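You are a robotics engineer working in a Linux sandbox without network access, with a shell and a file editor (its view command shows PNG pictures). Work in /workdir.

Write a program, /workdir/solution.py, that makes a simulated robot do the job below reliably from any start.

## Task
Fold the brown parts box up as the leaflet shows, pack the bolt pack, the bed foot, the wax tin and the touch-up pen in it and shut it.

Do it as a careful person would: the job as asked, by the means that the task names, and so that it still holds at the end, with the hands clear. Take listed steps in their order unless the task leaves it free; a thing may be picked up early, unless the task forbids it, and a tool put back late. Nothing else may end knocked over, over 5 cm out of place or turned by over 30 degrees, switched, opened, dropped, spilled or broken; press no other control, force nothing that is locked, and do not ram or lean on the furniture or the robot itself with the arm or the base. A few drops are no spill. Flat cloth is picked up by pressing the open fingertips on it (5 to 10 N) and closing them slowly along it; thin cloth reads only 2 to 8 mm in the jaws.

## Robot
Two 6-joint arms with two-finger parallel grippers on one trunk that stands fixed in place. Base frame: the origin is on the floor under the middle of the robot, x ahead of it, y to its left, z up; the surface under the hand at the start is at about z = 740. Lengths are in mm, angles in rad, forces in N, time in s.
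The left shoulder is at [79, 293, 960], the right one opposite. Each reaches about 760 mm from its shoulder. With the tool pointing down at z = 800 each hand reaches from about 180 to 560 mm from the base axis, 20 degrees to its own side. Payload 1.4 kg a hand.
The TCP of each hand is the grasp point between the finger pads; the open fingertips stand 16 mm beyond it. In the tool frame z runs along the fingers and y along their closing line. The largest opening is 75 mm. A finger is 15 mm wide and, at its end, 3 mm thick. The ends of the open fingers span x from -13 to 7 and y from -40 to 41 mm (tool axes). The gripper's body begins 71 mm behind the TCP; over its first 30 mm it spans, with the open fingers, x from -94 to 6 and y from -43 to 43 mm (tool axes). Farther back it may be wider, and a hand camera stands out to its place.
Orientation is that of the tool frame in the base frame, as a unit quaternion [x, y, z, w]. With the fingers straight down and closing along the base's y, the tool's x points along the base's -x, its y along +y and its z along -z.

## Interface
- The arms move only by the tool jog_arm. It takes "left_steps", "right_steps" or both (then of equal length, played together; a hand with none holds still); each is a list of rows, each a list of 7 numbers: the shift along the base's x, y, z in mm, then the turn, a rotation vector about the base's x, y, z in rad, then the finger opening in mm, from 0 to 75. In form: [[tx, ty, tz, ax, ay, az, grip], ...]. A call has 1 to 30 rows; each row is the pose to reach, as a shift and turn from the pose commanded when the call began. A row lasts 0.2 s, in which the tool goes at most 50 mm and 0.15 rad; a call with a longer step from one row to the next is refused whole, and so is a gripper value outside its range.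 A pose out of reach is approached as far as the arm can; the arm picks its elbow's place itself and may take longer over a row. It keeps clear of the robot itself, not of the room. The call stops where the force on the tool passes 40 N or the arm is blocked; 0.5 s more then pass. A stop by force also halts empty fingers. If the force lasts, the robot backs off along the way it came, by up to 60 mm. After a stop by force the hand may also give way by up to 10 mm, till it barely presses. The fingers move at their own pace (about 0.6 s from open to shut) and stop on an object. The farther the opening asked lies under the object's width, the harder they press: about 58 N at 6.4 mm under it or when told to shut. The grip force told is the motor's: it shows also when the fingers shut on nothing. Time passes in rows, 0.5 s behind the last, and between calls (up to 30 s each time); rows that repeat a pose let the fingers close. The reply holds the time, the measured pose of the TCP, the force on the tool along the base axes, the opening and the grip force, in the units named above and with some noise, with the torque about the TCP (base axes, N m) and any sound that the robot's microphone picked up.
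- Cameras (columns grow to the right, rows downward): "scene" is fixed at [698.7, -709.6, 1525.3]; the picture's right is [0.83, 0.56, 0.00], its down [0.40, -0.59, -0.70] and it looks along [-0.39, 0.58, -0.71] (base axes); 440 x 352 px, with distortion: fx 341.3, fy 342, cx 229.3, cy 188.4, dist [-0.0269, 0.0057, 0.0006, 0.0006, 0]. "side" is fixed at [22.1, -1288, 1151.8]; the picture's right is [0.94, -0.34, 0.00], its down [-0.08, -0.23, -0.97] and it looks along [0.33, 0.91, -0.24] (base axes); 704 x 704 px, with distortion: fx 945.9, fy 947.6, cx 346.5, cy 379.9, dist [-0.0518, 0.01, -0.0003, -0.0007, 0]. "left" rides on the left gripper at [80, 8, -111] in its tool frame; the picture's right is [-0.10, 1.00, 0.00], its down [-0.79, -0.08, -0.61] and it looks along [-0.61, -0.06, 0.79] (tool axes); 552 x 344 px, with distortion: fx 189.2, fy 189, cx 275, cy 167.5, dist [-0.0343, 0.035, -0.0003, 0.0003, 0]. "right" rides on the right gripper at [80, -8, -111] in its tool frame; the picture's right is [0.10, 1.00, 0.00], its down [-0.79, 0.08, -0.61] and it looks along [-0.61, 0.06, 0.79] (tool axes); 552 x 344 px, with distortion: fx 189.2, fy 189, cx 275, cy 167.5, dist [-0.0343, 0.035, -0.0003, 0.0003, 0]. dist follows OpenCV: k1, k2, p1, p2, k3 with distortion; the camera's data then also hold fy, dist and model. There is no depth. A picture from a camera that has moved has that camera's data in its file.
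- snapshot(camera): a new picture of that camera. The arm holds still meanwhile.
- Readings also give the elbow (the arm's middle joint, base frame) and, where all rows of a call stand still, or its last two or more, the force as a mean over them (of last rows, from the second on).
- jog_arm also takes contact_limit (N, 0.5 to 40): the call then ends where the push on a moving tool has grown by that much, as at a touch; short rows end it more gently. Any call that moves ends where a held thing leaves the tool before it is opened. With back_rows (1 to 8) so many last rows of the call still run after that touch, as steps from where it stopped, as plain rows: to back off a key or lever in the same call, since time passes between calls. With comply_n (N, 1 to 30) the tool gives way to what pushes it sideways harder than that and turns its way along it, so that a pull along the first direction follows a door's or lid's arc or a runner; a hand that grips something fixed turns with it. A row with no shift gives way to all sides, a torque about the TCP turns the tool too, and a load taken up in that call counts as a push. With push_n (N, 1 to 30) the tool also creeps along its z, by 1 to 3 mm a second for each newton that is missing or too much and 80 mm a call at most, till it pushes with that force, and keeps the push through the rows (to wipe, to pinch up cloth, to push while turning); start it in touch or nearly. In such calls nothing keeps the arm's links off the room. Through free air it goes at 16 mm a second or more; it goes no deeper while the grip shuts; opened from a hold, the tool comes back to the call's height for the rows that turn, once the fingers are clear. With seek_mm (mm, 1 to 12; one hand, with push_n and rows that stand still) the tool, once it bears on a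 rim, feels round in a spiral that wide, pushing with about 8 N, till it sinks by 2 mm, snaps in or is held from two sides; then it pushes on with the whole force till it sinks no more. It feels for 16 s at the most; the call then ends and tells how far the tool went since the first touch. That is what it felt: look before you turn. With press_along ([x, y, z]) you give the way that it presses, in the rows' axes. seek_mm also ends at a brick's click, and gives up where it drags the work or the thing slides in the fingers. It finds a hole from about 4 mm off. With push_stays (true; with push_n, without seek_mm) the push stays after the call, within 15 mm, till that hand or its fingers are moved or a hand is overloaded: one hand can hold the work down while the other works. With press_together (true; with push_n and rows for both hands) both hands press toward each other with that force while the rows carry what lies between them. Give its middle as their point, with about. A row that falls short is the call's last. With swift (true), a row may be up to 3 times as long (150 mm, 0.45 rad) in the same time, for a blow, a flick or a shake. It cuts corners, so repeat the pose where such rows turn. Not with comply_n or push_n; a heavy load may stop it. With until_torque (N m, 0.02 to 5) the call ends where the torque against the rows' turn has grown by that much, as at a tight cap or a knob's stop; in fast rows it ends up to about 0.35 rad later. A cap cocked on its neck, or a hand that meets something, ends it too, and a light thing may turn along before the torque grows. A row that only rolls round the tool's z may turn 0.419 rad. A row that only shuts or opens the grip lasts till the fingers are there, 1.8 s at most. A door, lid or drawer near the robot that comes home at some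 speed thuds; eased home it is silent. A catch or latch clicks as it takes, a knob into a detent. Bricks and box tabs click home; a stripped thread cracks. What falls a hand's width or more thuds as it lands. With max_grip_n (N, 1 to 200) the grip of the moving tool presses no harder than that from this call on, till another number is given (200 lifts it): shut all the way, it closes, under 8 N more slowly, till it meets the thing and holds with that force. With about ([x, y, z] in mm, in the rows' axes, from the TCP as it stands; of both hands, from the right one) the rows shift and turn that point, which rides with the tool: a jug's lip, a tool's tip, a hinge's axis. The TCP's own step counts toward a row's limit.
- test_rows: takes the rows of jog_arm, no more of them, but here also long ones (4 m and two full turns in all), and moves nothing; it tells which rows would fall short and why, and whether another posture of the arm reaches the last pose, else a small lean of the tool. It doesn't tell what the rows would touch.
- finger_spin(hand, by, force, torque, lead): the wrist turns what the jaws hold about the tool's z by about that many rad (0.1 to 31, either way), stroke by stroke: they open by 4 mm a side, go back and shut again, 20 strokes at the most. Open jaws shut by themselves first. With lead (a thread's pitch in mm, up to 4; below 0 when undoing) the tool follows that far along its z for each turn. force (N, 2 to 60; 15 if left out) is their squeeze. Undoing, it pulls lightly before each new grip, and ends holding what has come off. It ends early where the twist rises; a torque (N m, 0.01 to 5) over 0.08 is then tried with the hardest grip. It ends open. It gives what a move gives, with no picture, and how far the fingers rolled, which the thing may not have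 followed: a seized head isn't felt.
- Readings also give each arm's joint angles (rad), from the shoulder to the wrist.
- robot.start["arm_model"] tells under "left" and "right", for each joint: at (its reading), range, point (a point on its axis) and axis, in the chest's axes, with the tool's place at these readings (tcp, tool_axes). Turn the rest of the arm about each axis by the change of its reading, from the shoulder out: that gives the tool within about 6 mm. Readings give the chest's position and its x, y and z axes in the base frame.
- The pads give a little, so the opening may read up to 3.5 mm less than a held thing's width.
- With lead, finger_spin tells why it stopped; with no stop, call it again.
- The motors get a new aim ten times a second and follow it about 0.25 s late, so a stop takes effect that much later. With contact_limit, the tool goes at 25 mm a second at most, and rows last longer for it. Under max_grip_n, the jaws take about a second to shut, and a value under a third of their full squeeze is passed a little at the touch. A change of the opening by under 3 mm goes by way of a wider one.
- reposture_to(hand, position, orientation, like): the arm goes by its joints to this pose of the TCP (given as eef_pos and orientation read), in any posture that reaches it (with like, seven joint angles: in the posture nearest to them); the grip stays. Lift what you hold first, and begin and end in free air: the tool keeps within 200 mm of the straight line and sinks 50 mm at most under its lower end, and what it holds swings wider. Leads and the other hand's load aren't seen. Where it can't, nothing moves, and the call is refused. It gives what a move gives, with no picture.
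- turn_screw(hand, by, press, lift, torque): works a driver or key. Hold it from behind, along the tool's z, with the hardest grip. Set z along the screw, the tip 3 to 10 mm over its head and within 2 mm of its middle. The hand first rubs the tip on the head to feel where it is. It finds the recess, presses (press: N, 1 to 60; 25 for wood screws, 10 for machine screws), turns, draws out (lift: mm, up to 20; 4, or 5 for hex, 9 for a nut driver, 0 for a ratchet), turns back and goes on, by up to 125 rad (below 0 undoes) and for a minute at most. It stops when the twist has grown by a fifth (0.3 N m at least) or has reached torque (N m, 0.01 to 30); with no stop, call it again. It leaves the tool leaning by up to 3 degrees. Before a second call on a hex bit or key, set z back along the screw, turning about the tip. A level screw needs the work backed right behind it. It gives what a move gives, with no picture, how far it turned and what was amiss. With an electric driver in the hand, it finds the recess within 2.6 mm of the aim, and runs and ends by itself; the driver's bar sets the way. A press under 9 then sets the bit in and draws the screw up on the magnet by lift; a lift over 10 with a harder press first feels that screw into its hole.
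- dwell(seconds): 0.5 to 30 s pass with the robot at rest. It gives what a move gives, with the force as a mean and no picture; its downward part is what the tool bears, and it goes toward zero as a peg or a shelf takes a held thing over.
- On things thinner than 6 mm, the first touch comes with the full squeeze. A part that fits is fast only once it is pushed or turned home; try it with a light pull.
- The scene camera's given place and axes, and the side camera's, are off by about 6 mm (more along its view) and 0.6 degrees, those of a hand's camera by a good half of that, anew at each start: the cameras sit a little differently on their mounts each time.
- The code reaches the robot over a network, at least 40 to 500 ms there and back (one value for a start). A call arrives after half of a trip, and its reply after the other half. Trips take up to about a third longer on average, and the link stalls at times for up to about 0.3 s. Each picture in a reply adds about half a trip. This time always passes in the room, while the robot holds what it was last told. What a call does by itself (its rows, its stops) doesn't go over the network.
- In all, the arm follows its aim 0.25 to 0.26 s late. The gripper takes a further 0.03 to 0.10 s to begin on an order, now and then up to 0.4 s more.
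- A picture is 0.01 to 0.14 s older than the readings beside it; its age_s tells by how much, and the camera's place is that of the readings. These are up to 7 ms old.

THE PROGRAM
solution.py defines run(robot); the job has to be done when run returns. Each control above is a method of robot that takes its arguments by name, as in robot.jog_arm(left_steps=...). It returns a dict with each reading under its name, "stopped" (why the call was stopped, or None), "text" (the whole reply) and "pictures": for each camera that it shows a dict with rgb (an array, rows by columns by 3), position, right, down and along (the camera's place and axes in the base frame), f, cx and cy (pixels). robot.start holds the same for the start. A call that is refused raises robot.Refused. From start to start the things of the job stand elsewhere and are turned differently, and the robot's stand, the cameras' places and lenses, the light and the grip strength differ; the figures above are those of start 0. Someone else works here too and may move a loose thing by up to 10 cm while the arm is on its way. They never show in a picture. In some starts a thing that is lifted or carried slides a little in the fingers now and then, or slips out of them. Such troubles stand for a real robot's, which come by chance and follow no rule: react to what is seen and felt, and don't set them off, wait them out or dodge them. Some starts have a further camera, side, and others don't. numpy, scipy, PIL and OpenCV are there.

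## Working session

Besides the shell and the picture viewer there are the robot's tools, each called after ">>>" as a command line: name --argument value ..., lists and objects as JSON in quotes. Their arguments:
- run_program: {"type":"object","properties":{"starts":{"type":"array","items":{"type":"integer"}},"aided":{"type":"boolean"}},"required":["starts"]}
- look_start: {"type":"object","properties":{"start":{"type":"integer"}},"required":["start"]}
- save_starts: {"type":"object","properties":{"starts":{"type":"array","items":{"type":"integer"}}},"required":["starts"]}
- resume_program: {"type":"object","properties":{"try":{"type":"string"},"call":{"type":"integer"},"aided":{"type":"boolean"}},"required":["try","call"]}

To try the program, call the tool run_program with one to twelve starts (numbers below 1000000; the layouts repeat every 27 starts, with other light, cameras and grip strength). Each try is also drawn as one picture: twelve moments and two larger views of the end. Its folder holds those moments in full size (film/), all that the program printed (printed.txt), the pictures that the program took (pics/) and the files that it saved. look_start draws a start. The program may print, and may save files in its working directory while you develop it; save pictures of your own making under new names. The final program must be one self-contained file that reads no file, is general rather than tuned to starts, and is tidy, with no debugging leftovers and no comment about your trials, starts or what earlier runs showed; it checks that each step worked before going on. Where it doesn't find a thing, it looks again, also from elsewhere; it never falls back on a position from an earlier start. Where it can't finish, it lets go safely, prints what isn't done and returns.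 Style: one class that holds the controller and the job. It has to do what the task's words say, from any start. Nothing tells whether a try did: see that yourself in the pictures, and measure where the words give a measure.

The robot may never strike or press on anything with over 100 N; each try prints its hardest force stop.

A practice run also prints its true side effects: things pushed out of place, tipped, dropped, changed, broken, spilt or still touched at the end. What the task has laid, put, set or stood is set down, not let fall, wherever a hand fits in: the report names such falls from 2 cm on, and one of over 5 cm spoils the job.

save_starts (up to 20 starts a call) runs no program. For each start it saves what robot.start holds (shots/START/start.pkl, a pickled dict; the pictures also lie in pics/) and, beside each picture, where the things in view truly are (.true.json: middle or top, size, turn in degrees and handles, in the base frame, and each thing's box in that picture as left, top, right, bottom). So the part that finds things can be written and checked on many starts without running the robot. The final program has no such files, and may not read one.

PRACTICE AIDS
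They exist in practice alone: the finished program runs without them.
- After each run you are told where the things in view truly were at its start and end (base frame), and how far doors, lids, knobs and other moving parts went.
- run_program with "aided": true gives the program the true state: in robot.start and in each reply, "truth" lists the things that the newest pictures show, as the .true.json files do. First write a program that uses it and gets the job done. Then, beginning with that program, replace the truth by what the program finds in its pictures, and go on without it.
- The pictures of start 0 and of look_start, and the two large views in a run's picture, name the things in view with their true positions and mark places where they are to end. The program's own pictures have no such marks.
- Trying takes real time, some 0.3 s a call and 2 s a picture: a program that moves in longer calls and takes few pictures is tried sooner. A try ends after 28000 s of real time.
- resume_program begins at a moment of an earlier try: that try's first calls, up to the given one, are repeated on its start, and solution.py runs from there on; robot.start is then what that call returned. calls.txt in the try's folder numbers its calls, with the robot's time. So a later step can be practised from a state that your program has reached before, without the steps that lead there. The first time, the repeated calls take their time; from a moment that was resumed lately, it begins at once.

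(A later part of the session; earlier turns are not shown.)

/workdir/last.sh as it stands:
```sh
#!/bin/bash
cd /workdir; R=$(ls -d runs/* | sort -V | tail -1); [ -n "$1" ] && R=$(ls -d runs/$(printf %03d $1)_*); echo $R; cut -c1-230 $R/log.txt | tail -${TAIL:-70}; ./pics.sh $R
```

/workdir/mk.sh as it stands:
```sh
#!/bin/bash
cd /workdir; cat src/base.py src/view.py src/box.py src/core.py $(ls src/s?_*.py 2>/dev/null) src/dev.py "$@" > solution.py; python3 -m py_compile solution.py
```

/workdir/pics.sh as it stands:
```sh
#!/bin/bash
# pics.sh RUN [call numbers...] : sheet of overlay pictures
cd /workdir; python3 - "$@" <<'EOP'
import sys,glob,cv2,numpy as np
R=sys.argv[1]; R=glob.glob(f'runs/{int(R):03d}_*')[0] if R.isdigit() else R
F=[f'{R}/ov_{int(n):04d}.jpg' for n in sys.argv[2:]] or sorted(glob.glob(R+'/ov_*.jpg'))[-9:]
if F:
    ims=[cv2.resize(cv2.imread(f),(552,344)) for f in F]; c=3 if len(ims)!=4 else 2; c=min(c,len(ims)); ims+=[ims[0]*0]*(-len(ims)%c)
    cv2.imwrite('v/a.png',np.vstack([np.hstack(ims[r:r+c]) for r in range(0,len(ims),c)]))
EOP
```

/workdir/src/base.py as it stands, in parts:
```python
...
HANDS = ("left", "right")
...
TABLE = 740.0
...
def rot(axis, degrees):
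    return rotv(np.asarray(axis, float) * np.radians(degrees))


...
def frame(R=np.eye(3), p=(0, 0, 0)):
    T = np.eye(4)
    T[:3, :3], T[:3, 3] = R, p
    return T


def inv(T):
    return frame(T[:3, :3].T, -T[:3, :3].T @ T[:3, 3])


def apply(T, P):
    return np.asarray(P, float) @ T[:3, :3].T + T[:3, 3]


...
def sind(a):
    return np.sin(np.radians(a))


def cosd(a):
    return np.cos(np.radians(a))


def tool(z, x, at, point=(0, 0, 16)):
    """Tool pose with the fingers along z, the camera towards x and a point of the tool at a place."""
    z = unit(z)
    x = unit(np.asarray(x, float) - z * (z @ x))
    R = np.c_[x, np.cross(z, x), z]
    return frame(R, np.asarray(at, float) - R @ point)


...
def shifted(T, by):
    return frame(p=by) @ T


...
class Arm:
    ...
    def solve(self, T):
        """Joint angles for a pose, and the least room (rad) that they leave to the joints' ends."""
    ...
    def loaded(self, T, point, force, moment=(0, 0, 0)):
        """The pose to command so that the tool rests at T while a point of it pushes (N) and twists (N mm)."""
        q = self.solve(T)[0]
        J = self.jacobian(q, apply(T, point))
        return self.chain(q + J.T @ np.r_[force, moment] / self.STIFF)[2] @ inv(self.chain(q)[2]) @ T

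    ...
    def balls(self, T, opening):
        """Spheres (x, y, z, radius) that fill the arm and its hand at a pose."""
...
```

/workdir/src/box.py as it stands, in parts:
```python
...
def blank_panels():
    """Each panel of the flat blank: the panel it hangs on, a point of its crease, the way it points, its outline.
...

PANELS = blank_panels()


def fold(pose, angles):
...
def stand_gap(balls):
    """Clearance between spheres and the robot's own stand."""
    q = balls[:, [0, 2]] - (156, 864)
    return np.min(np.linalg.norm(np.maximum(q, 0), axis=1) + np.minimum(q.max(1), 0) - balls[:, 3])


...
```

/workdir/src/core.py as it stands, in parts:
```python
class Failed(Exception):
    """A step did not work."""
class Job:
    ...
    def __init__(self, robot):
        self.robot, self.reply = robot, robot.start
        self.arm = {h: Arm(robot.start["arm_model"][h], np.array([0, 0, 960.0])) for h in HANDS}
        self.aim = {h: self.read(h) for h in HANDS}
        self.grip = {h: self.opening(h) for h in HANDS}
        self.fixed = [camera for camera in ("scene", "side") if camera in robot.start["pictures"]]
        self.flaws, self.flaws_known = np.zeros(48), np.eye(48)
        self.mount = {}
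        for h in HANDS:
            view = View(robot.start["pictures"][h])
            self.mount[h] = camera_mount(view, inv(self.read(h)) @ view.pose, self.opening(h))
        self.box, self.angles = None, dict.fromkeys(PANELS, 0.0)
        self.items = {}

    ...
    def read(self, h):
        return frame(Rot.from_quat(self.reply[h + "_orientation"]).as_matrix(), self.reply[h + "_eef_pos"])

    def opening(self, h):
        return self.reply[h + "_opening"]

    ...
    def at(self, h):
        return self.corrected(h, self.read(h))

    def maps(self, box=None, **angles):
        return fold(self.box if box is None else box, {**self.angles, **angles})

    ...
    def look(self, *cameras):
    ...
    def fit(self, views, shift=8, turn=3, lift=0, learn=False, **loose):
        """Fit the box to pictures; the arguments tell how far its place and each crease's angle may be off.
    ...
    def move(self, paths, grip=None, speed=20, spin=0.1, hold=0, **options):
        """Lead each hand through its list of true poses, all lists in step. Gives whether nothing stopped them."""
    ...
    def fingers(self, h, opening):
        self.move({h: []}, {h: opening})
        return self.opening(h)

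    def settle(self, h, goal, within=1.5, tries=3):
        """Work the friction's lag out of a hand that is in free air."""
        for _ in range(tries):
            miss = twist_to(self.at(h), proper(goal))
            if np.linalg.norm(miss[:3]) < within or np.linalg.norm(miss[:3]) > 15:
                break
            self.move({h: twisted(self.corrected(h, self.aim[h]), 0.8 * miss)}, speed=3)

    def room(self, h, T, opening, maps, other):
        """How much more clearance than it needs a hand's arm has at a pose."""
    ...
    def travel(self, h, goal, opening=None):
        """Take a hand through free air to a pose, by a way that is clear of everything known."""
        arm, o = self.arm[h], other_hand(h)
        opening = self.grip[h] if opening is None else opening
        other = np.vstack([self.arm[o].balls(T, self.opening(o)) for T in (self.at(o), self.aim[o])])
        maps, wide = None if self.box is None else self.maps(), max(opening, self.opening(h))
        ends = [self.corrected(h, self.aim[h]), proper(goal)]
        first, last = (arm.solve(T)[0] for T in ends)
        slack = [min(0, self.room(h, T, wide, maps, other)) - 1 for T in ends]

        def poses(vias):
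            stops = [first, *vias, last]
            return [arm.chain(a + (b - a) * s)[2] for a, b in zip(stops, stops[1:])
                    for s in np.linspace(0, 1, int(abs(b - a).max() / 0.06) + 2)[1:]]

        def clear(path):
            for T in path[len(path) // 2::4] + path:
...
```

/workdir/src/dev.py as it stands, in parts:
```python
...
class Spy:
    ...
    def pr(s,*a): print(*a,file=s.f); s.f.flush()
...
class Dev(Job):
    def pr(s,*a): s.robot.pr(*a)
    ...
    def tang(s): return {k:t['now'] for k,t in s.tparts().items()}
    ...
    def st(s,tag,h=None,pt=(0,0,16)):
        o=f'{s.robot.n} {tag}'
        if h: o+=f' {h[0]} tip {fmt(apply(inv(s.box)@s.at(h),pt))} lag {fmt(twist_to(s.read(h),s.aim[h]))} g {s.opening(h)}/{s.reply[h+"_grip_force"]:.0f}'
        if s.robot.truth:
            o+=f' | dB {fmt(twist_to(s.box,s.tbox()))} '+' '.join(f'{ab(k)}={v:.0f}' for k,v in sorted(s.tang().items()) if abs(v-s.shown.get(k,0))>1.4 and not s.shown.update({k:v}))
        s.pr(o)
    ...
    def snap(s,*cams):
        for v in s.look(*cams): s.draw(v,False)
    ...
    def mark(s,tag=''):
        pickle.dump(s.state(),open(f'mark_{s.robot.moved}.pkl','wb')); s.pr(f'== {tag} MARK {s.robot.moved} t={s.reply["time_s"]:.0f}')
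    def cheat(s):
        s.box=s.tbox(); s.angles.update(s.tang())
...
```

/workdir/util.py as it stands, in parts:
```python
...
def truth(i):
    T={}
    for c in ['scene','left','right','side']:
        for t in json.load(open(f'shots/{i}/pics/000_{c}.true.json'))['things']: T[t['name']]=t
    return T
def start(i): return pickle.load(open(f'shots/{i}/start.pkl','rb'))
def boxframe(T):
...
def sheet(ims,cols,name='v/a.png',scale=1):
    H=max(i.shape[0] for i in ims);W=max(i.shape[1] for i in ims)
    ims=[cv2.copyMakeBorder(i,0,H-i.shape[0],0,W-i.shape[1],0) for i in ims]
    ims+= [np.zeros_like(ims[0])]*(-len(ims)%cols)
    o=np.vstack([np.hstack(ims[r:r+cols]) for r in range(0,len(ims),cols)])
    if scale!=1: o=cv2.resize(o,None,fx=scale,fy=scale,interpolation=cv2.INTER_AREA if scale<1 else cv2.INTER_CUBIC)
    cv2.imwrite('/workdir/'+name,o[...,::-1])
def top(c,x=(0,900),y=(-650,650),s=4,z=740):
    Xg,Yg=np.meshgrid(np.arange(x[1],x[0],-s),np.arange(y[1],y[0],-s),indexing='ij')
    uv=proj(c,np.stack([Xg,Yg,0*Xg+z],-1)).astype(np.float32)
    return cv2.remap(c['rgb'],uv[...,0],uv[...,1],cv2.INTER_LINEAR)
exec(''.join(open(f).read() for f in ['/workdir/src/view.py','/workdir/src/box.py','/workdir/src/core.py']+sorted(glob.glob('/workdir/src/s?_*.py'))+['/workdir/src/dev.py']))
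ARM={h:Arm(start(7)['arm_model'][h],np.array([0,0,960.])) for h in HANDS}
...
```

>>> resume_program --try "023_start0" --call 26 --aided true

```text
start 0: the program ran to its end; ended at 83 s after 19 calls; force stops 0; side effects: none; picture: runs/025_start0/film.png
truly, at the start (base frame, mm): brown parts box middle [466.0, -21.0, 741.0], turned 3.0 degrees; bolt pack middle [540.0, -431.0, 751.0], turned -109.0 degrees; brown parts box inside top [466.0, -19.0, 743.0], turned 3.0 degrees; bed foot middle [419.0, -475.0, 751.0], turned 164.0 degrees; wax tin middle [484.0, 426.0, 750.0], turned 46.0 degrees; touch-up pen middle [347.0, 391.0, 749.0], turned 100.0 degrees; brown parts box left front ear middle [354.0, -148.0, 741.0], turned to -0.0 degrees (shut 90.0, open 0.0); brown parts box left lid wing middle [348.0, 217.0, 741.0], turned to 0.0 degrees (shut 90.0, open 0.0); brown parts box left back ear middle [344.0, 96.0, 741.0], turned to 0.0 degrees (shut 90.0, open 0.0); brown parts box lid middle [456.0, 219.0, 741.0], turned to 0.0 degrees (shut 90.0, open 0.0); brown parts box wall top middle [473.0, -172.0, 741.0], turned to -0.0 degrees (shut 90.0, open 0.0); brown parts box inner wall middle [474.0, -200.0, 741.0], turned to 0.0 degrees (shut 90.0, open 0.0); brown parts box front wall middle [471.0, -143.0, 741.0], turned to -0.0 degrees (shut 90.0, open 0.0); brown parts box back wall middle [461.0, 102.0, 741.0], turned to -0.0 degrees (shut 90.0, open 0.0); brown parts box left side middle [349.0, -26.0, 741.0], turned to 0.0 degrees (shut 90.0, open 0.0); brown parts box lid flap middle [451.0, 331.0, 741.0], turned to 0.0 degrees (shut 90.0, open 0.0)
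truly, at the end (base frame, mm): brown parts box middle [466.0, -20.0, 742.0], turned 2.0 degrees; bolt pack middle [540.0, -431.0, 751.0], turned -109.0 degrees; brown parts box inside top [466.0, -18.0, 743.0], turned 2.0 degrees; bed foot middle [419.0, -475.0, 751.0], turned 164.0 degrees; wax tin middle [484.0, 426.0, 750.0], turned 46.0 degrees; touch-up pen middle [347.0, 391.0, 749.0], turned 100.0 degrees; brown parts box left front ear middle [354.0, -146.0, 750.0], turned to 17.2 degrees (shut 90.0, open 0.0); brown parts box left side middle [349.0, -24.0, 742.0], turned to 0.0 degrees (shut 90.0, open 0.0); brown parts box front wall middle [471.0, -142.0, 742.0], turned to 0.1 degrees (shut 90.0, open 0.0); brown parts box wall top middle [472.0, -171.0, 742.0], turned to -0.0 degrees (shut 90.0, open 0.0); brown parts box inner wall middle [473.0, -199.0, 742.0], turned to -0.0 degrees (shut 90.0, open 0.0); brown parts box left lid wing middle [350.0, 219.0, 742.0], turned to 0.1 degrees (shut 90.0, open 0.0); brown parts box lid middle [457.0, 219.0, 741.0], turned to 0.0 degrees (shut 90.0, open 0.0); brown parts box left back ear middle [344.0, 97.0, 742.0], turned to 0.0 degrees (shut 90.0, open 0.0); brown parts box right front ear middle [588.0, -138.0, 742.0], turned to 0.0 degrees (shut 90.0, open 0.0); brown parts box lid flap middle [452.0, 332.0, 741.0], turned to 0.0 degrees (shut 90.0, open 0.0)
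truly, parts that move: brown parts box left front ear turns from 90 (shut) to 0 (open) degrees: -0 at the start, -0 to 41.4 on the way, 17.2 at the end; brown parts box left lid wing turns from 90 (shut) to 0 (open) degrees: 0 at the start, 0 to 0.1 on the way, 0.1 at the end; brown parts box left back ear turns from 90 (shut) to 0 (open) degrees: 0 at the start, 0 to 0 on the way, 0 at the end; brown parts box lid turns from 90 (shut) to 0 (open) degrees: 0 at the start, 0 to 0.1 on the way, 0 at the end; brown parts box wall top turns from 90 (shut) to 0 (open) degrees: -0 at the start, -0 to -0 on the way, -0 at the end; brown parts box inner wall turns from 90 (shut) to 0 (open) degrees: 0 at the start, 0 to 0 on the way, -0 at the end; brown parts box front wall turns from 90 (shut) to 0 (open) degrees: -0 at the start, -0 to 0.1 on the way, 0.1 at the end; brown parts box back wall turns from 90 (shut) to 0 (open) degrees: -0 at the start, -0 to -0 on the way, -0 at the end
```

```bash
cd /workdir; ./last.sh
```

```text
runs/025_start0
--- -113 2.5 20 8 38
28 fit 206/218 box 464,-20,740,3 moved -3,2,0 err 2,-1,-1,-0,-0,-1
31 down roll -1.6 r tip -115,-159,-1 lag -11,-17,-33,-5,1,0 g 74.9/0 | dB 2,-1,0,-0,-0,-1 
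33 grip roll -1.1 r tip -115,-154,0 lag -11,-14,-34,-4,0,0 g 58.4/6 | dB 2,-3,0,-0,-0,-0 
35 roll 5.0 r tip -115,-95,2 lag -6,-7,-27,-3,0,-0 g 58.3/5 | dB 2,-3,0,-0,-0,-0 fe-=8
37 roll 10.8 r tip -115,-94,3 lag -4,-1,-28,-1,-0,-1 g 58.0/5 | dB 2,-3,0,-0,-0,-0 fe-=14
39 roll 22.3 r tip -115,-93,3 lag 2,12,-34,2,-2,-2 g 57.8/5 | dB 2,-3,0,-0,-0,-0 fe-=26
41 roll 37.8 r tip -114,-92,4 lag 8,27,-47,6,-4,-3 g 56.9/4 | dB 2,-3,0,-0,-0,-0 fe-=41
  !! 42 ['stopped in row 3 (right hand): the held thing left the tool; the commanded pose is now the measured one']
45 off r tip -115,-115,80 lag 1,5,3,1,-0,-0 g 75.0/0 | dB 2,-0,0,0,-0,-1 fe-=17
==  MARK 44 t=83
```

```bash
cd /workdir
cat > x3.py <<'E'
RESUME=(23,26)
def claw(j,name,s,d,g,rho,cam,phi,up=0):
    parent,p,v,_=PANELS[name]; u=np.cross(v,Z); R=rot(u,rho); n=R@v
    z=R@(-Z*cosd(phi)+u*sind(phi)); x=cam*R@(u*cosd(phi)+Z*sind(phi))
    cx=-1 if phi==0 else (6 if x[2]<0 else -8)
    return j.maps()[parent]@tool(z,x,p+s*u-d*v+(1.5+up+3*max(sind(rho),0))*Z+n*g/2,(cx,0,16))
def main(j):
    name='side-'; L=51.5
    for h in HANDS:
        for cam in (1,-1):
            for phi in (-30,0,30):
                ok=[r for r in range(-10,70,5) if j.arm[h].solve(claw(j,name,0,0,L,r,cam,phi))[1]>.06]
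                j.pr(h,cam,phi,ok[:1],ok[-1:])
    def trial(h,cam,phi,tilt,f,n,top):
        A=j.arm[h]; j.pr('---',h,cam,phi,tilt,f,n,top)
        P=lambda d,g,r,up=0: claw(j,name,0,d,g,r,cam,phi,up)
        def load(T,g,f):
            return A.loaded(T,[0,-g*np.sign(T[:3,1]@j.box[:3,:3]@PANELS[name][2]),16],-f*Z)
        tl=lambda: f'roll {np.degrees(np.arcsin(j.at(h)[2,1]))*cam:.1f}'
        j.travel(h,P(8,68,-tilt,60),68); j.fit(j.look(h),shift=8,turn=2,**{name:10})
        T=P(8,68,-tilt,7); j.move({h:T},speed=12); j.settle(h,T,1)
        j.move({h:load(P(8,68,-tilt),18,f)},speed=6); j.st('down '+tl(),h)
        j.move({h:load(P(0,L,-tilt),15,f)},{h:40},hold=6,max_grip_n=n); j.snap(h); g=j.opening(h); j.st('grip '+tl(),h)
        last=-tilt
        for r in (4,12,25,top):
            if j.opening(h)<43: break
            rs=np.linspace(last,r,4)[1:]; last=r
            j.move({h:[load(P(0,L,a),L/2+350/f*min(a/15,1),f*.8) for a in rs]}); j.snap(h); j.st(tl(),h)
        j.move({h:P(0,L,last)},{h:68},hold=2); j.move({h:P(8,68,last,70)}); j.snap(h); j.st('off',h)
        j.angles[name]=j.tang()[name]
        return j.tang()[name]>5
    for a in (('left',-1,0,3.5,25,15,40),('left',-1,0,4.5,25,25,40),('left',-1,-25,4,25,15,40),('left',-1,-25,5,30,25,40)):
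        if trial(*a): j.mark(); break
E
./mk.sh x3.py
```

```text
(no output)
```

>>> resume_program --try "023_start0" --call 26 --aided true

```text
start 0: the program ran to its end; ended at 69 s after 2 calls; force stops 0; side effects: none; picture: runs/026_start0/film.png
truly, at the start (base frame, mm): brown parts box middle [466.0, -21.0, 741.0], turned 3.0 degrees; bolt pack middle [540.0, -431.0, 751.0], turned -109.0 degrees; brown parts box inside top [466.0, -19.0, 743.0], turned 3.0 degrees; bed foot middle [419.0, -475.0, 751.0], turned 164.0 degrees; wax tin middle [484.0, 426.0, 750.0], turned 46.0 degrees; touch-up pen middle [347.0, 391.0, 749.0], turned 100.0 degrees; brown parts box left front ear middle [354.0, -148.0, 741.0], turned to -0.0 degrees (shut 90.0, open 0.0); brown parts box left lid wing middle [348.0, 217.0, 741.0], turned to 0.0 degrees (shut 90.0, open 0.0); brown parts box left back ear middle [344.0, 96.0, 741.0], turned to 0.0 degrees (shut 90.0, open 0.0); brown parts box lid middle [456.0, 219.0, 741.0], turned to 0.0 degrees (shut 90.0, open 0.0); brown parts box wall top middle [473.0, -172.0, 741.0], turned to -0.0 degrees (shut 90.0, open 0.0); brown parts box inner wall middle [474.0, -200.0, 741.0], turned to 0.0 degrees (shut 90.0, open 0.0); brown parts box front wall middle [471.0, -143.0, 741.0], turned to -0.0 degrees (shut 90.0, open 0.0); brown parts box back wall middle [461.0, 102.0, 741.0], turned to -0.0 degrees (shut 90.0, open 0.0); brown parts box left side middle [349.0, -26.0, 741.0], turned to 0.0 degrees (shut 90.0, open 0.0); brown parts box lid flap middle [451.0, 331.0, 741.0], turned to 0.0 degrees (shut 90.0, open 0.0)
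truly, at the end (base frame, mm): brown parts box middle [466.0, -21.0, 741.0], turned 3.0 degrees; bolt pack middle [540.0, -431.0, 751.0], turned -109.0 degrees; brown parts box inside top [466.0, -19.0, 743.0], turned 3.0 degrees; bed foot middle [419.0, -475.0, 751.0], turned 164.0 degrees; wax tin middle [484.0, 426.0, 750.0], turned 46.0 degrees; touch-up pen middle [347.0, 391.0, 749.0], turned 100.0 degrees; brown parts box left side middle [349.0, -26.0, 741.0], turned to 0.0 degrees (shut 90.0, open 0.0); brown parts box left back ear middle [344.0, 96.0, 741.0], turned to 0.0 degrees (shut 90.0, open 0.0); brown parts box left front ear middle [354.0, -148.0, 741.0], turned to -0.0 degrees (shut 90.0, open 0.0); brown parts box back wall middle [461.0, 102.0, 741.0], turned to -0.0 degrees (shut 90.0, open 0.0); brown parts box front wall middle [471.0, -143.0, 741.0], turned to -0.0 degrees (shut 90.0, open 0.0); brown parts box wall top middle [473.0, -172.0, 741.0], turned to -0.0 degrees (shut 90.0, open 0.0); brown parts box left lid wing middle [348.0, 217.0, 741.0], turned to 0.0 degrees (shut 90.0, open 0.0); brown parts box right side middle [583.0, -15.0, 741.0], turned to 0.0 degrees (shut 90.0, open 0.0); brown parts box inner wall middle [474.0, -200.0, 741.0], turned to 0.0 degrees (shut 90.0, open 0.0); brown parts box lid middle [456.0, 219.0, 741.0], turned to 0.0 degrees (shut 90.0, open 0.0)
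truly, parts that move: brown parts box left front ear turns from 90 (shut) to 0 (open) degrees: -0 at the start, -0 to -0 on the way, -0 at the end; brown parts box left lid wing turns from 90 (shut) to 0 (open) degrees: 0 at the start, 0 to 0 on the way, 0 at the end; brown parts box left back ear turns from 90 (shut) to 0 (open) degrees: 0 at the start, 0 to 0 on the way, 0 at the end; brown parts box lid turns from 90 (shut) to 0 (open) degrees: 0 at the start, 0 to 0 on the way, 0 at the end; brown parts box wall top turns from 90 (shut) to 0 (open) degrees: -0 at the start, -0 to -0 on the way, -0 at the end; brown parts box inner wall turns from 90 (shut) to 0 (open) degrees: 0 at the start, 0 to 0 on the way, 0 at the end; brown parts box front wall turns from 90 (shut) to 0 (open) degrees: -0 at the start, -0 to -0 on the way, -0 at the end; brown parts box back wall turns from 90 (shut) to 0 (open) degrees: -0 at the start, -0 to -0 on the way, -0 at the end
```

```bash
cd /workdir; ./last.sh
```

```text
runs/026_start0
left 1 -30 [-10] [40]
left 1 0 [-10] [15]
left 1 30 [] []
left -1 -30 [] []
left -1 0 [] []
left -1 30 [] []
right 1 -30 [] []
right 1 0 [] []
right 1 30 [20] [45]
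right -1 -30 [-10] [0]
right -1 0 [-10] [25]
right -1 30 [-10] [40]
--- left -1 0 3.5 25 15 40
  !! 28 ['left OOR: row 23 (row 23: joint 6 at its end (1 is at the shoulder); short by 8.0 mm and 0.052 rad)']
Traceback (most recent call last):
  File "solution.py", line 812, in run
    try: main(j)
  File "solution.py", line 847, in main
    if trial(*a): j.mark(); break
  File "solution.py", line 834, in trial
    j.travel(h,P(8,68,-tilt,60),68); j.fit(j.look(h),shift=8,turn=2,**{name:10})
  File "solution.py", line 674, in travel
    raise Failed(f"the {h} hand was stopped on its way")
<run_path>.Failed: the left hand was stopped on its way
```

```bash
cd /workdir; python3 - <<'E'
s=open('src/core.py').read()
s=s.replace('''        first, last = (arm.solve(T)[0] for T in ends)
''','''        (first, _), (last, reach) = (arm.solve(T) for T in ends)
        if reach < 0.005:
            raise Failed(f"the {h} hand cannot reach far enough")
''')
open('src/core.py','w').write(s)
s=open('x3.py').read()
a=s.index("    for h in HANDS:\n        for cam"); b=s.index("    def trial")
s=s[:a]+s[b:]
s=s.replace("(('left',-1,0,3.5,25,15,40),('left',-1,0,4.5,25,25,40),('left',-1,-25,4,25,15,40),('left',-1,-25,5,30,25,40))","(('left',1,-30,3.5,25,15,40),('left',1,-30,4.5,25,25,40),('right',-1,0,3.5,25,15,25),('right',-1,0,4.5,30,25,25))")
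open('x3.py','w').write(s)
E
./mk.sh x3.py
```

```text
(no output)
```

>>> resume_program --try "023_start0" --call 26 --aided true

```text
start 0: the program ran to its end; ended at 81 s after 19 calls; force stops 0; side effects: none; picture: runs/027_start0/film.png
truly, at the start (base frame, mm): brown parts box middle [466.0, -21.0, 741.0], turned 3.0 degrees; bolt pack middle [540.0, -431.0, 751.0], turned -109.0 degrees; brown parts box inside top [466.0, -19.0, 743.0], turned 3.0 degrees; bed foot middle [419.0, -475.0, 751.0], turned 164.0 degrees; wax tin middle [484.0, 426.0, 750.0], turned 46.0 degrees; touch-up pen middle [347.0, 391.0, 749.0], turned 100.0 degrees; brown parts box left front ear middle [354.0, -148.0, 741.0], turned to -0.0 degrees (shut 90.0, open 0.0); brown parts box left lid wing middle [348.0, 217.0, 741.0], turned to 0.0 degrees (shut 90.0, open 0.0); brown parts box left back ear middle [344.0, 96.0, 741.0], turned to 0.0 degrees (shut 90.0, open 0.0); brown parts box lid middle [456.0, 219.0, 741.0], turned to 0.0 degrees (shut 90.0, open 0.0); brown parts box wall top middle [473.0, -172.0, 741.0], turned to -0.0 degrees (shut 90.0, open 0.0); brown parts box inner wall middle [474.0, -200.0, 741.0], turned to 0.0 degrees (shut 90.0, open 0.0); brown parts box front wall middle [471.0, -143.0, 741.0], turned to -0.0 degrees (shut 90.0, open 0.0); brown parts box back wall middle [461.0, 102.0, 741.0], turned to -0.0 degrees (shut 90.0, open 0.0); brown parts box left side middle [349.0, -26.0, 741.0], turned to 0.0 degrees (shut 90.0, open 0.0); brown parts box lid flap middle [451.0, 331.0, 741.0], turned to 0.0 degrees (shut 90.0, open 0.0)
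truly, at the end (base frame, mm): brown parts box middle [463.0, -20.0, 741.0], turned 3.0 degrees; bolt pack middle [540.0, -431.0, 751.0], turned -109.0 degrees; brown parts box inside top [463.0, -19.0, 743.0], turned 3.0 degrees; bed foot middle [419.0, -475.0, 751.0], turned 164.0 degrees; wax tin middle [484.0, 426.0, 750.0], turned 46.0 degrees; touch-up pen middle [347.0, 391.0, 749.0], turned 100.0 degrees; brown parts box left side middle [347.0, -26.0, 745.0], turned to 8.5 degrees (shut 90.0, open 0.0); brown parts box left front ear middle [352.0, -148.0, 745.0], turned to 0.1 degrees (shut 90.0, open 0.0); brown parts box left back ear middle [341.0, 96.0, 745.0], turned to 0.1 degrees (shut 90.0, open 0.0); brown parts box front wall middle [469.0, -143.0, 742.0], turned to 0.2 degrees (shut 90.0, open 0.0); brown parts box back wall middle [458.0, 102.0, 742.0], turned to 0.1 degrees (shut 90.0, open 0.0); brown parts box wall top middle [470.0, -171.0, 742.0], turned to -0.0 degrees (shut 90.0, open 0.0); brown parts box inner wall middle [471.0, -200.0, 742.0], turned to -0.0 degrees (shut 90.0, open 0.0); brown parts box right side middle [580.0, -15.0, 741.0], turned to -0.0 degrees (shut 90.0, open 0.0); brown parts box left lid wing middle [346.0, 217.0, 742.0], turned to 0.0 degrees (shut 90.0, open 0.0); brown parts box right front ear middle [586.0, -138.0, 742.0], turned to 0.1 degrees (shut 90.0, open 0.0)
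truly, parts that move: brown parts box left front ear turns from 90 (shut) to 0 (open) degrees: -0 at the start, -0 to 0.1 on the way, 0.1 at the end; brown parts box left lid wing turns from 90 (shut) to 0 (open) degrees: 0 at the start, 0 to 0 on the way, 0 at the end; brown parts box left back ear turns from 90 (shut) to 0 (open) degrees: 0 at the start, 0 to 0.1 on the way, 0.1 at the end; brown parts box lid turns from 90 (shut) to 0 (open) degrees: 0 at the start, 0 to 0 on the way, 0 at the end; brown parts box wall top turns from 90 (shut) to 0 (open) degrees: -0 at the start, -0 to -0 on the way, -0 at the end; brown parts box inner wall turns from 90 (shut) to 0 (open) degrees: 0 at the start, 0 to 0 on the way, -0 at the end; brown parts box front wall turns from 90 (shut) to 0 (open) degrees: -0 at the start, -0 to 0.2 on the way, 0.2 at the end; brown parts box back wall turns from 90 (shut) to 0 (open) degrees: -0 at the start, -0 to 0.1 on the way, 0.1 at the end
```

```bash
cd /workdir; ./last.sh
```

```text
runs/027_start0
--- left 1 -30 3.5 25 15 40
28 fit 162/175 box 466,-28,740,3 moved -0,-7,0 err -0,7,-1,0,-0,-1 s-=-1(0)
32 down roll 0.7 l tip -128,5,-2 lag -72,85,-64,18,14,1 g 67.8/0 | dB -0,7,-0,-0,-0,-0 
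34 grip roll 1.2 l tip -126,6,-2 lag -72,83,-64,17,14,1 g 54.6/12 | dB -4,7,-0,-0,-0,-0 
36 roll -4.4 l tip -121,3,7 lag -55,61,-57,13,12,1 g 54.0/11 | dB -4,7,-0,-0,-0,-0 s-=7
38 roll -12.1 l tip -119,2,12 lag -46,54,-58,12,9,1 g 53.8/9 | dB -4,7,-0,-0,-0,-0 s-=15
40 roll -25.2 l tip -114,1,16 lag -26,41,-61,11,3,-1 g 43.0/0 | dB -3,7,-0,-0,-0,-0 s-=8
42 roll -39.4 l tip -109,-2,20 lag -1,31,-73,7,-3,-4 g 39.2/0 | dB -3,7,-0,-0,-0,-0 
45 off l tip -111,-6,98 lag 3,1,2,0,-1,-0 g 68.3/0 | dB -3,8,-1,0,-0,-0 
==  MARK 44 t=81
```

```bash
cd /workdir; cat > t5.py <<'E'
from util import *
def astride(M,name,cam,phi,s,rho,out=0,up=0,back=0):
    _,p,v,_=PANELS[name]; u=np.cross(v,Z); R=rot(u,rho)
    z=R@(u*sind(phi)-Z*cosd(phi)); x=cam*R@(u*cosd(phi)+Z*sind(phi))
    return M@tool(z,x,p+s*u-back*v+R@(out*v+(up+7*abs(sind(phi)))*Z),(-1,0,16))
def ok(h,T,g):
    A=ARM[h]
    if A.solve(T)[1]<.06: return False
    b=A.balls(T,g); 
    if stand_gap(b)<5 or (b[:,2]-b[:,3])[np.r_[5:17,22:len(b)]].min()<745: return False
    C=A.loaded(T,[0,0,16],-18*Z)
    return A.solve(C)[1]>.04 and stand_gap(A.balls(C,g))>0
for bx,by in ((385,0),(430,0),(450,0),(430,-80)):
  M=frame(p=(bx,by,740)); print('box',bx,by)
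  for name,hs in (('side-',HANDS),('side+',HANDS),('wing-',['left']),('wing+',['left']),('flap',['left']),('inner',['right'])):
    if by==0 and len(hs)==2: hs=['right']
    for h in hs:
      for cam in (1,-1):
        o=[]
        for phi in (-45,-30,-15,0,15,30,45):
            r=[r for r in range(-60,70,5) if ok(h,astride(M,name,cam,phi,0,r,26*(r>=-5),3+20*(r<-5)),52*(r>=-5))]
            if len(r)>3: o.append(f'{phi}:{r[0]}..{r[-1]}')
        if o: print(' ',name,h,cam,*o)
E
python3 t5.py
```

```text
box 385 0
  side- right -1 -30:-30..0 -15:-30..20 0:-30..35 15:-25..45 30:-20..55 45:-20..60
  side+ right 1 -45:-20..60 -30:-10..65 -15:0..65 0:10..60 15:25..55
  side+ right -1 -30:-20..35
  wing- left 1 -45:-25..50 -30:-20..50 -15:-20..50 0:-25..50 15:-35..45 30:-35..35
  wing- left -1 -30:-35..35 -15:-25..50 0:-20..50 15:-20..45 30:20..45
  wing+ left 1 -30:-10..65 -15:-15..65 0:-20..60 15:-20..55 30:-20..35
  wing+ left -1 -30:-10..35 -15:-15..55 0:-15..60 15:-20..60 30:-20..60 45:-20..60
  flap left -1 -30:-10..25 -15:-45..55 0:-60..60 15:-60..65 30:-60..65 45:-60..60
  inner right 1 -45:30..60 -30:-60..65 -15:-60..60 0:-60..45 15:-60..30 30:-40..0
box 430 0
  side- right -1 -30:-45..-15 -15:-45..15 0:-40..25 15:-40..40 30:-35..50 45:-35..60
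  side+ right 1 -45:-10..60 -30:0..65 -15:10..65 0:20..60 15:35..55
  side+ right -1 -30:-10..35 -15:0..55
  wing- left 1 -45:-40..45 -30:-30..45 -15:-30..40 0:-40..40 15:-45..40 30:-45..35
  wing- left -1 -30:-45..35 -15:-35..45 0:-30..45 15:-35..40 30:10..35
  wing+ left 1 -30:-5..65 -15:-10..65 0:-10..60 15:-10..55 30:-10..35
  wing+ left -1 -30:5..35 -15:0..55 0:-10..60 15:-10..65 30:-10..65 45:-10..60
  flap left -1 -15:-30..45 0:-55..60 15:-60..65 30:-60..65 45:-60..60
  inner right 1 -45:-60..60 -30:-60..65 -15:-60..55 0:-60..40 15:-60..15
box 450 0
  side- right -1 -30:-45..-20 -15:-50..10 0:-45..25 15:-40..35 30:-40..45 45:-40..55
  side+ right 1 -45:0..60 -30:5..65 -15:15..65 0:25..60 15:40..55
  side+ right -1 -30:0..35 -15:5..55
  wing- left 1 -45:-45..40 -30:-35..40 -15:-40..40 0:-45..40 15:-50..35 30:-45..35
  wing- left -1 -30:-45..35 -15:-45..40 0:-35..40 15:-40..35 30:5..35
  wing+ left 1 -30:0..65 -15:0..65 0:-10..60 15:-10..55 30:-10..35
  wing+ left -1 -30:10..35 -15:5..55 0:0..60 15:-5..65 30:-10..65 45:0..60
  flap left -1 -15:-20..40 0:-50..60 15:-60..65 30:-60..65 45:-60..60
  inner right 1 -45:-60..60 -30:-60..65 -15:-60..55 0:-60..35 15:-55..10
box 430 -80
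  side- left 1 -45:-35..60 -30:-35..45 -15:-35..30 0:-40..10 15:-45..-20
  side- right 1 15:15..45 30:-40..35
  side- right -1 -30:-45..15 -15:-45..25 0:-40..35 15:-40..40 30:-35..50 45:-35..55
  side+ left -1 0:40..60 15:25..65 30:10..65 45:0..60
  side+ right 1 -45:-15..60 -30:-10..65 -15:0..65 0:10..60 15:20..55
  side+ right -1 -30:-15..35 -15:-10..55 0:0..60
  wing- left 1 -45:-35..50 -30:-35..45 -15:-40..40 0:-40..40 15:-45..35 30:-45..25
  wing- left -1 -30:-40..35 -15:-35..45 0:-25..40 15:20..35
  wing+ left 1 -15:0..65 0:-10..60 15:-15..55 30:-15..35
  wing+ left -1 -30:15..35 -15:5..55 0:0..60 15:-10..65 30:-10..65 45:-15..60
  flap left -1 -15:-45..35 0:-60..55 15:-60..65 30:-60..65 45:-60..60
  inner right 1 -45:-60..60 -30:-60..65 -15:-60..65 0:-60..55 15:-50..30
```

```bash
cd /workdir; cat > src/s2_fold.py <<'E'

    # Folding a panel with one hand

    def astride(self, name, style, roll, out=0, up=0, back=0, box=None):
        """A pose with a finger to either side of a panel's crease, rolled about the crease.

        The style holds the hand, the side of its camera, its lean along the crease and its place along it.
        The fingertips stand out and up from the crease in the rolled axes, and back from it on the parent panel.
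        """
        _, camera, lean, along = style
        parent, point, way, _ = PANELS[name]
        axis = np.cross(way, Z)
        R = rot(axis, roll)
        tips = point + along * axis - back * way + R @ (out * way + (up + 7 * abs(sind(lean))) * Z)
        return self.maps(box)[parent] @ tool(R @ (axis * sind(lean) - Z * cosd(lean)), camera * axis, tips, (-1, 0, 16))

    def loaded(self, h, T, place, force, moment=(0, 0, 0)):
        """What to command for a hand at T to push at a place in the room."""
        return self.arm[h].loaded(T, apply(inv(T), place), force, moment)

    def crease(self, name, along=0):
        """A point of a panel's crease, the axis that folds it and the way in which it lies when flat."""
        parent, point, way, _ = PANELS[name]
        T = self.maps()[parent]
        return apply(T, point + along * np.cross(way, Z)), np.cross(T[:3, :3] @ way, T[:3, 2]), T[:3, :3] @ way

    def workable(self, h, T, opening, press=18):
        arm = self.arm[h]
        if arm.solve(T)[1] < 0.07:
            return False
        balls, pressed = arm.balls(T, opening), arm.loaded(T, (0, 0, 16), -press * Z)
        low = (balls[:, 2] - balls[:, 3])[balls[:, 3] > 5].min()
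        return (low > TABLE + 5 and stand_gap(balls) > 8 and arm.solve(pressed)[1] > 0.06
                and stand_gap(arm.balls(pressed, opening)) > 4)

    def claw(self, name, style, top, squeeze=22, press=25):
        """Pin the crease with one finger, grip the panel's edge with the other and roll it up, stroke by stroke."""
        h, width = style[0], WIDTH[name]
        wide, tilt = min(width + 17, 75), -np.degrees(3.2 / width)

        def pose(roll, opening, back=0, force=0, twist=0):
            T = self.astride(name, style, roll, opening / 2, 1.5, back)
            point, axis, way = self.crease(name, style[3])
            return self.loaded(h, T, point - back * way, -force * Z, twist * axis)
        self.travel(h, shifted(pose(tilt, wide, 8), (35 + width * sind(self.angles[name])) * Z), wide)
        self.move({h: shifted(pose(tilt, wide, 8), 8 * Z)}, speed=12)
        self.settle(h, shifted(pose(tilt, wide, 8), 8 * Z), 1)
        self.move({h: pose(tilt, wide, 8, press, -15 * press)}, speed=8)
        for stroke in range(4):
            self.move({h: pose(tilt, width, 0, press, -8 * press)}, {h: width - 14 if not stroke else 0}, hold=6, max_grip_n=squeeze)
            held = self.opening(h)
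            self.snap(h); self.st('grip',h)
            if held < 8:
                return True
            rolls = np.linspace(tilt, top, 12)[1:]
            self.move({h: [pose(roll, held, 0, 0.8 * press, 350 * min(roll / 15, 1)) for roll in rolls]})
            self.snap(h); self.st('rolled',h)
            self.move({h: pose(top - 15, held, 0, 0.6 * press)}, {h: wide}, hold=2)
            self.move({h: [pose(roll, wide, 0, 0.6 * press) for roll in np.linspace(top - 15, tilt, 5)]})
            self.snap(h); self.st('back',h)
            press=18;squeeze=15
        self.move({h: [pose(tilt, wide, 3), shifted(pose(tilt, wide, 3), 70 * Z)]})
        return False
E
python3 - <<'E'
s=open('/workdir/src/box.py').read()
s=s.replace("PANELS = blank_panels()\n","PANELS = blank_panels()\nWIDTH = {name: np.max((outline - point[:2]) @ way[:2]) for name, (_, point, way, outline) in PANELS.items()}\n")
open('/workdir/src/box.py','w').write(s)
E
cat > x4.py <<'E'
RESUME=(23,26)
def main(j):
    h='right'; name='side-'; st=(h,-1,30,0)
    j.claw(name,st,40); j.snap(h); j.cheat(); j.mark()
    st=(h,-1,45,0); a=j.angles[name]; r0=max(a-90,-40)
    P=lambda r,up=20,**k: j.astride(name,st,r,0,up,**k)
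    j.travel(h,P(r0,75),50); j.move({h:P(r0)},speed=10); j.settle(h,P(r0)); j.move({h:[]},{h:0},max_grip_n=200); j.snap(h); j.st('pinch',h)
    j.move({h:[P(r) for r in np.linspace(r0,-20,4)]}); j.snap(h); j.st('up',h)
    j.box=frame(p=(425,-60,740)); j.move({h:P(-20)}); j.snap(h); j.st('carried',h)
    pt,ax,_=j.crease(name)
    j.move({h:[j.loaded(h,P(r),pt,-3*Z,350*ax) for r in np.linspace(-20,52,14)]}); j.snap(h); j.st('bent',h)
    j.move({h:[P(r) for r in np.linspace(52,-10,8)]}); j.fingers(h,30); j.move({h:P(-10,80)}); j.snap(h); j.st('off',h); j.cheat(); j.mark()
    name='side+'; st=(h,1,-30,0)
    if j.claw(name,st,55):
        pt,ax,_=j.crease(name)
        j.move({h:[j.loaded(h,P(r,2),pt,-5*Z,350*ax) for r in np.linspace(0,60,12)]},max_grip_n=200); j.snap(h); j.st('bent',h)
        j.move({h:[P(r,2) for r in np.linspace(60,-5,8)]}); j.fingers(h,30); j.move({h:P(-5,80)})
    j.snap(h); j.st('off',h); j.cheat(); j.mark()
E
./mk.sh x4.py
```

```text
(no output)
```

>>> resume_program --try "023_start0" --call 26 --aided true

```text
start 0: the program ran to its end; ended at 128 s after 48 calls; force stops 2, the hardest at 40 N; side effects: none; picture: runs/028_start0/film.png
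truly, at the start (base frame, mm): brown parts box middle [466.0, -21.0, 741.0], turned 3.0 degrees; bolt pack middle [540.0, -431.0, 751.0], turned -109.0 degrees; brown parts box inside top [466.0, -19.0, 743.0], turned 3.0 degrees; bed foot middle [419.0, -475.0, 751.0], turned 164.0 degrees; wax tin middle [484.0, 426.0, 750.0], turned 46.0 degrees; touch-up pen middle [347.0, 391.0, 749.0], turned 100.0 degrees; brown parts box left front ear middle [354.0, -148.0, 741.0], turned to -0.0 degrees (shut 90.0, open 0.0); brown parts box left lid wing middle [348.0, 217.0, 741.0], turned to 0.0 degrees (shut 90.0, open 0.0); brown parts box left back ear middle [344.0, 96.0, 741.0], turned to 0.0 degrees (shut 90.0, open 0.0); brown parts box lid middle [456.0, 219.0, 741.0], turned to 0.0 degrees (shut 90.0, open 0.0); brown parts box wall top middle [473.0, -172.0, 741.0], turned to -0.0 degrees (shut 90.0, open 0.0); brown parts box inner wall middle [474.0, -200.0, 741.0], turned to 0.0 degrees (shut 90.0, open 0.0); brown parts box front wall middle [471.0, -143.0, 741.0], turned to -0.0 degrees (shut 90.0, open 0.0); brown parts box back wall middle [461.0, 102.0, 741.0], turned to -0.0 degrees (shut 90.0, open 0.0); brown parts box left side middle [349.0, -26.0, 741.0], turned to 0.0 degrees (shut 90.0, open 0.0); brown parts box lid flap middle [451.0, 331.0, 741.0], turned to 0.0 degrees (shut 90.0, open 0.0)
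truly, at the end (base frame, mm): brown parts box middle [435.0, -39.0, 741.0], turned 0.0 degrees; bolt pack middle [540.0, -431.0, 751.0], turned -109.0 degrees; brown parts box inside top [435.0, -37.0, 743.0], turned 0.0 degrees; bed foot middle [419.0, -475.0, 751.0], turned 164.0 degrees; wax tin middle [484.0, 426.0, 750.0], turned 46.0 degrees; touch-up pen middle [347.0, 391.0, 749.0], turned 100.0 degrees; brown parts box left side middle [336.0, -39.0, 766.0], turned to 72.9 degrees (shut 90.0, open 0.0); brown parts box left front ear middle [336.0, -162.0, 766.0], turned to -1.1 degrees (shut 90.0, open 0.0); brown parts box left back ear middle [334.0, 82.0, 766.0], turned to -1.2 degrees (shut 90.0, open 0.0); brown parts box front wall middle [436.0, -161.0, 742.0], turned to 0.0 degrees (shut 90.0, open 0.0); brown parts box wall top middle [436.0, -190.0, 742.0], turned to 0.0 degrees (shut 90.0, open 0.0); brown parts box inner wall middle [436.0, -218.0, 742.0], turned to -0.0 degrees (shut 90.0, open 0.0); brown parts box back wall middle [434.0, 84.0, 742.0], turned to 0.0 degrees (shut 90.0, open 0.0); brown parts box left lid wing middle [326.0, 203.0, 742.0], turned to 0.1 degrees (shut 90.0, open 0.0); brown parts box lid middle [433.0, 201.0, 742.0], turned to -0.0 degrees (shut 90.0, open 0.0); brown parts box lid flap middle [432.0, 313.0, 741.0], turned to 0.0 degrees (shut 90.0, open 0.0)
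truly, parts that move: brown parts box left front ear turns from 90 (shut) to 0 (open) degrees: -0 at the start, -4.4 to -0 on the way, -1.1 at the end; brown parts box left lid wing turns from 90 (shut) to 0 (open) degrees: 0 at the start, 0 to 0.1 on the way, 0.1 at the end; brown parts box left back ear turns from 90 (shut) to 0 (open) degrees: 0 at the start, -4.3 to 0.1 on the way, -1.2 at the end; brown parts box lid turns from 90 (shut) to 0 (open) degrees: 0 at the start, -0.3 to 0.1 on the way, -0 at the end; brown parts box wall top turns from 90 (shut) to 0 (open) degrees: -0 at the start, -0 to -0 on the way, 0 at the end; brown parts box inner wall turns from 90 (shut) to 0 (open) degrees: 0 at the start, 0 to 0 on the way, -0 at the end; brown parts box front wall turns from 90 (shut) to 0 (open) degrees: -0 at the start, -0 to 0.8 on the way, 0 at the end; brown parts box back wall turns from 90 (shut) to 0 (open) degrees: -0 at the start, -1.1 to 0.1 on the way, 0 at the end
```

```bash
cd /workdir; ./last.sh
```

```text
runs/028_start0
  !! 31 ['stopped in row 7 (right hand): the force on the tool passed its limit at 40 N (the readings are from after the stop); the commande']
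32 grip r tip -119,-6,6 lag 0,0,0,0,0,0 g 52.0/0 | dB -1,2,-0,-0,-0,-0 
34 rolled r tip -109,-8,22 lag 6,-17,-72,-4,-6,3 g 45.3/17 | dB -0,2,-0,-0,-0,-0 s-=42
37 back r tip -132,-7,3 lag -49,-42,-39,-10,9,-1 g 67.7/0 | dB 0,2,0,-0,-0,-0 s-=12
39 grip r tip -123,-9,1 lag -54,-47,-42,-11,10,-1 g 47.1/9 | dB -0,2,0,-0,-0,-0 
41 rolled r tip -107,-6,22 lag 3,-13,-54,-4,-3,2 g 45.7/10 | dB -0,2,-0,-0,-0,-0 s-=55
44 back r tip -132,-5,4 lag -33,-30,-31,-7,7,-1 g 69.0/0 | dB -0,2,0,-0,-0,-0 s-=18
46 grip r tip -123,-8,3 lag -54,-48,-44,-10,11,-1 g 46.3/10 | dB -1,1,0,-0,-0,-0 s-=16
48 rolled r tip -108,-6,22 lag 4,-12,-54,-4,-4,3 g 44.7/11 | dB -1,1,-0,-0,-0,-0 s-=60
51 back r tip -131,-5,5 lag -34,-30,-31,-7,6,-1 g 68.7/0 | dB -1,1,-0,-0,-0,-0 s-=26
53 grip r tip -124,-9,1 lag -53,-47,-42,-11,11,-1 g 44.2/10 | dB -3,1,-0,-0,-0,-1 
55 rolled r tip -108,-6,21 lag 5,-12,-53,-3,-4,3 g 41.4/10 | dB -3,1,-0,-0,-0,-1 s-=73
58 back r tip -132,-6,4 lag -33,-30,-30,-7,6,-1 g 68.0/0 | dB -3,1,-0,-0,-0,-1 s-=32
==  MARK 59 t=106
  !! 62 ['stopped in row 6 (right hand): the force on the tool passed its limit at 40 N (the readings are from after the stop); the commande']
64 pinch r tip -118,-3,35 lag -8,-5,-11,-1,3,-0 g 2.2/58 | dB 0,5,1,0,0,-0 s-=49
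66 up r tip -84,4,39 lag -14,-6,-15,-1,5,-1 g 2.2/58 | dB 25,15,0,0,-0,1 s-=64
68 carried r tip -81,10,40 lag -18,-10,-15,-2,6,-1 g 2.4/58 | dB 29,22,1,1,0,2 
70 bent r tip -67,6,30 lag -9,-11,-23,-4,1,2 g 2.1/58 | dB -5,16,-0,0,0,1 be-=-4 fe-=-4 s-=139
74 off r tip -107,-3,82 lag 0,2,3,0,-0,-0 g 29.9/0 | dB 10,21,-0,0,0,1 be-=-1 fe-=-1 s-=73
==  MARK 73 t=128
Traceback (most recent call last):
  File "solution.py", line 878, in run
    try: main(j)
  File "solution.py", line 894, in main
    if j.claw(name,st,55):
  File "solution.py", line 774, in claw
    self.travel(h, shifted(pose(tilt, wide, 8), (35 + width * sind(self.angles[name])) * Z), wide)
  File "solution.py", line 647, in travel
    raise Failed(f"the {h} hand cannot reach far enough")
<run_path>.Failed: the right hand cannot reach far enough
```

```bash
cd /workdir
cat > t6.py <<'E'
from util import *
ims=[]
for i in range(27):
    T=truth(i); o,R=boxframe(T); s=start(i)['pictures']
    im=top(s['scene'],x=(100,900),y=(-700,700),s=5)
    px=lambda p:(int((700-p[1])/5),int((900-p[0])/5))
    for n,(a,b,c,ol) in PANELS.items():
        cv2.polylines(im,[np.array([px(o[:2]+R[:2,:2]@q) for q in ol])],True,(255,0,255),1)
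    for n in ('bolt pack','bed foot','wax tin','touch-up pen'): cv2.circle(im,px(T[n]['centre']),6,(0,255,255),1)
    cv2.rectangle(im,px((425+143,-60+373)),px((425-143,-60-205)),(0,255,0),1)
    cv2.putText(im,str(i),(2,14),0,.5,(255,0,0),2); ims.append(im)
sheet(ims,5)
E
python3 t6.py
```

```text
(no output)
```

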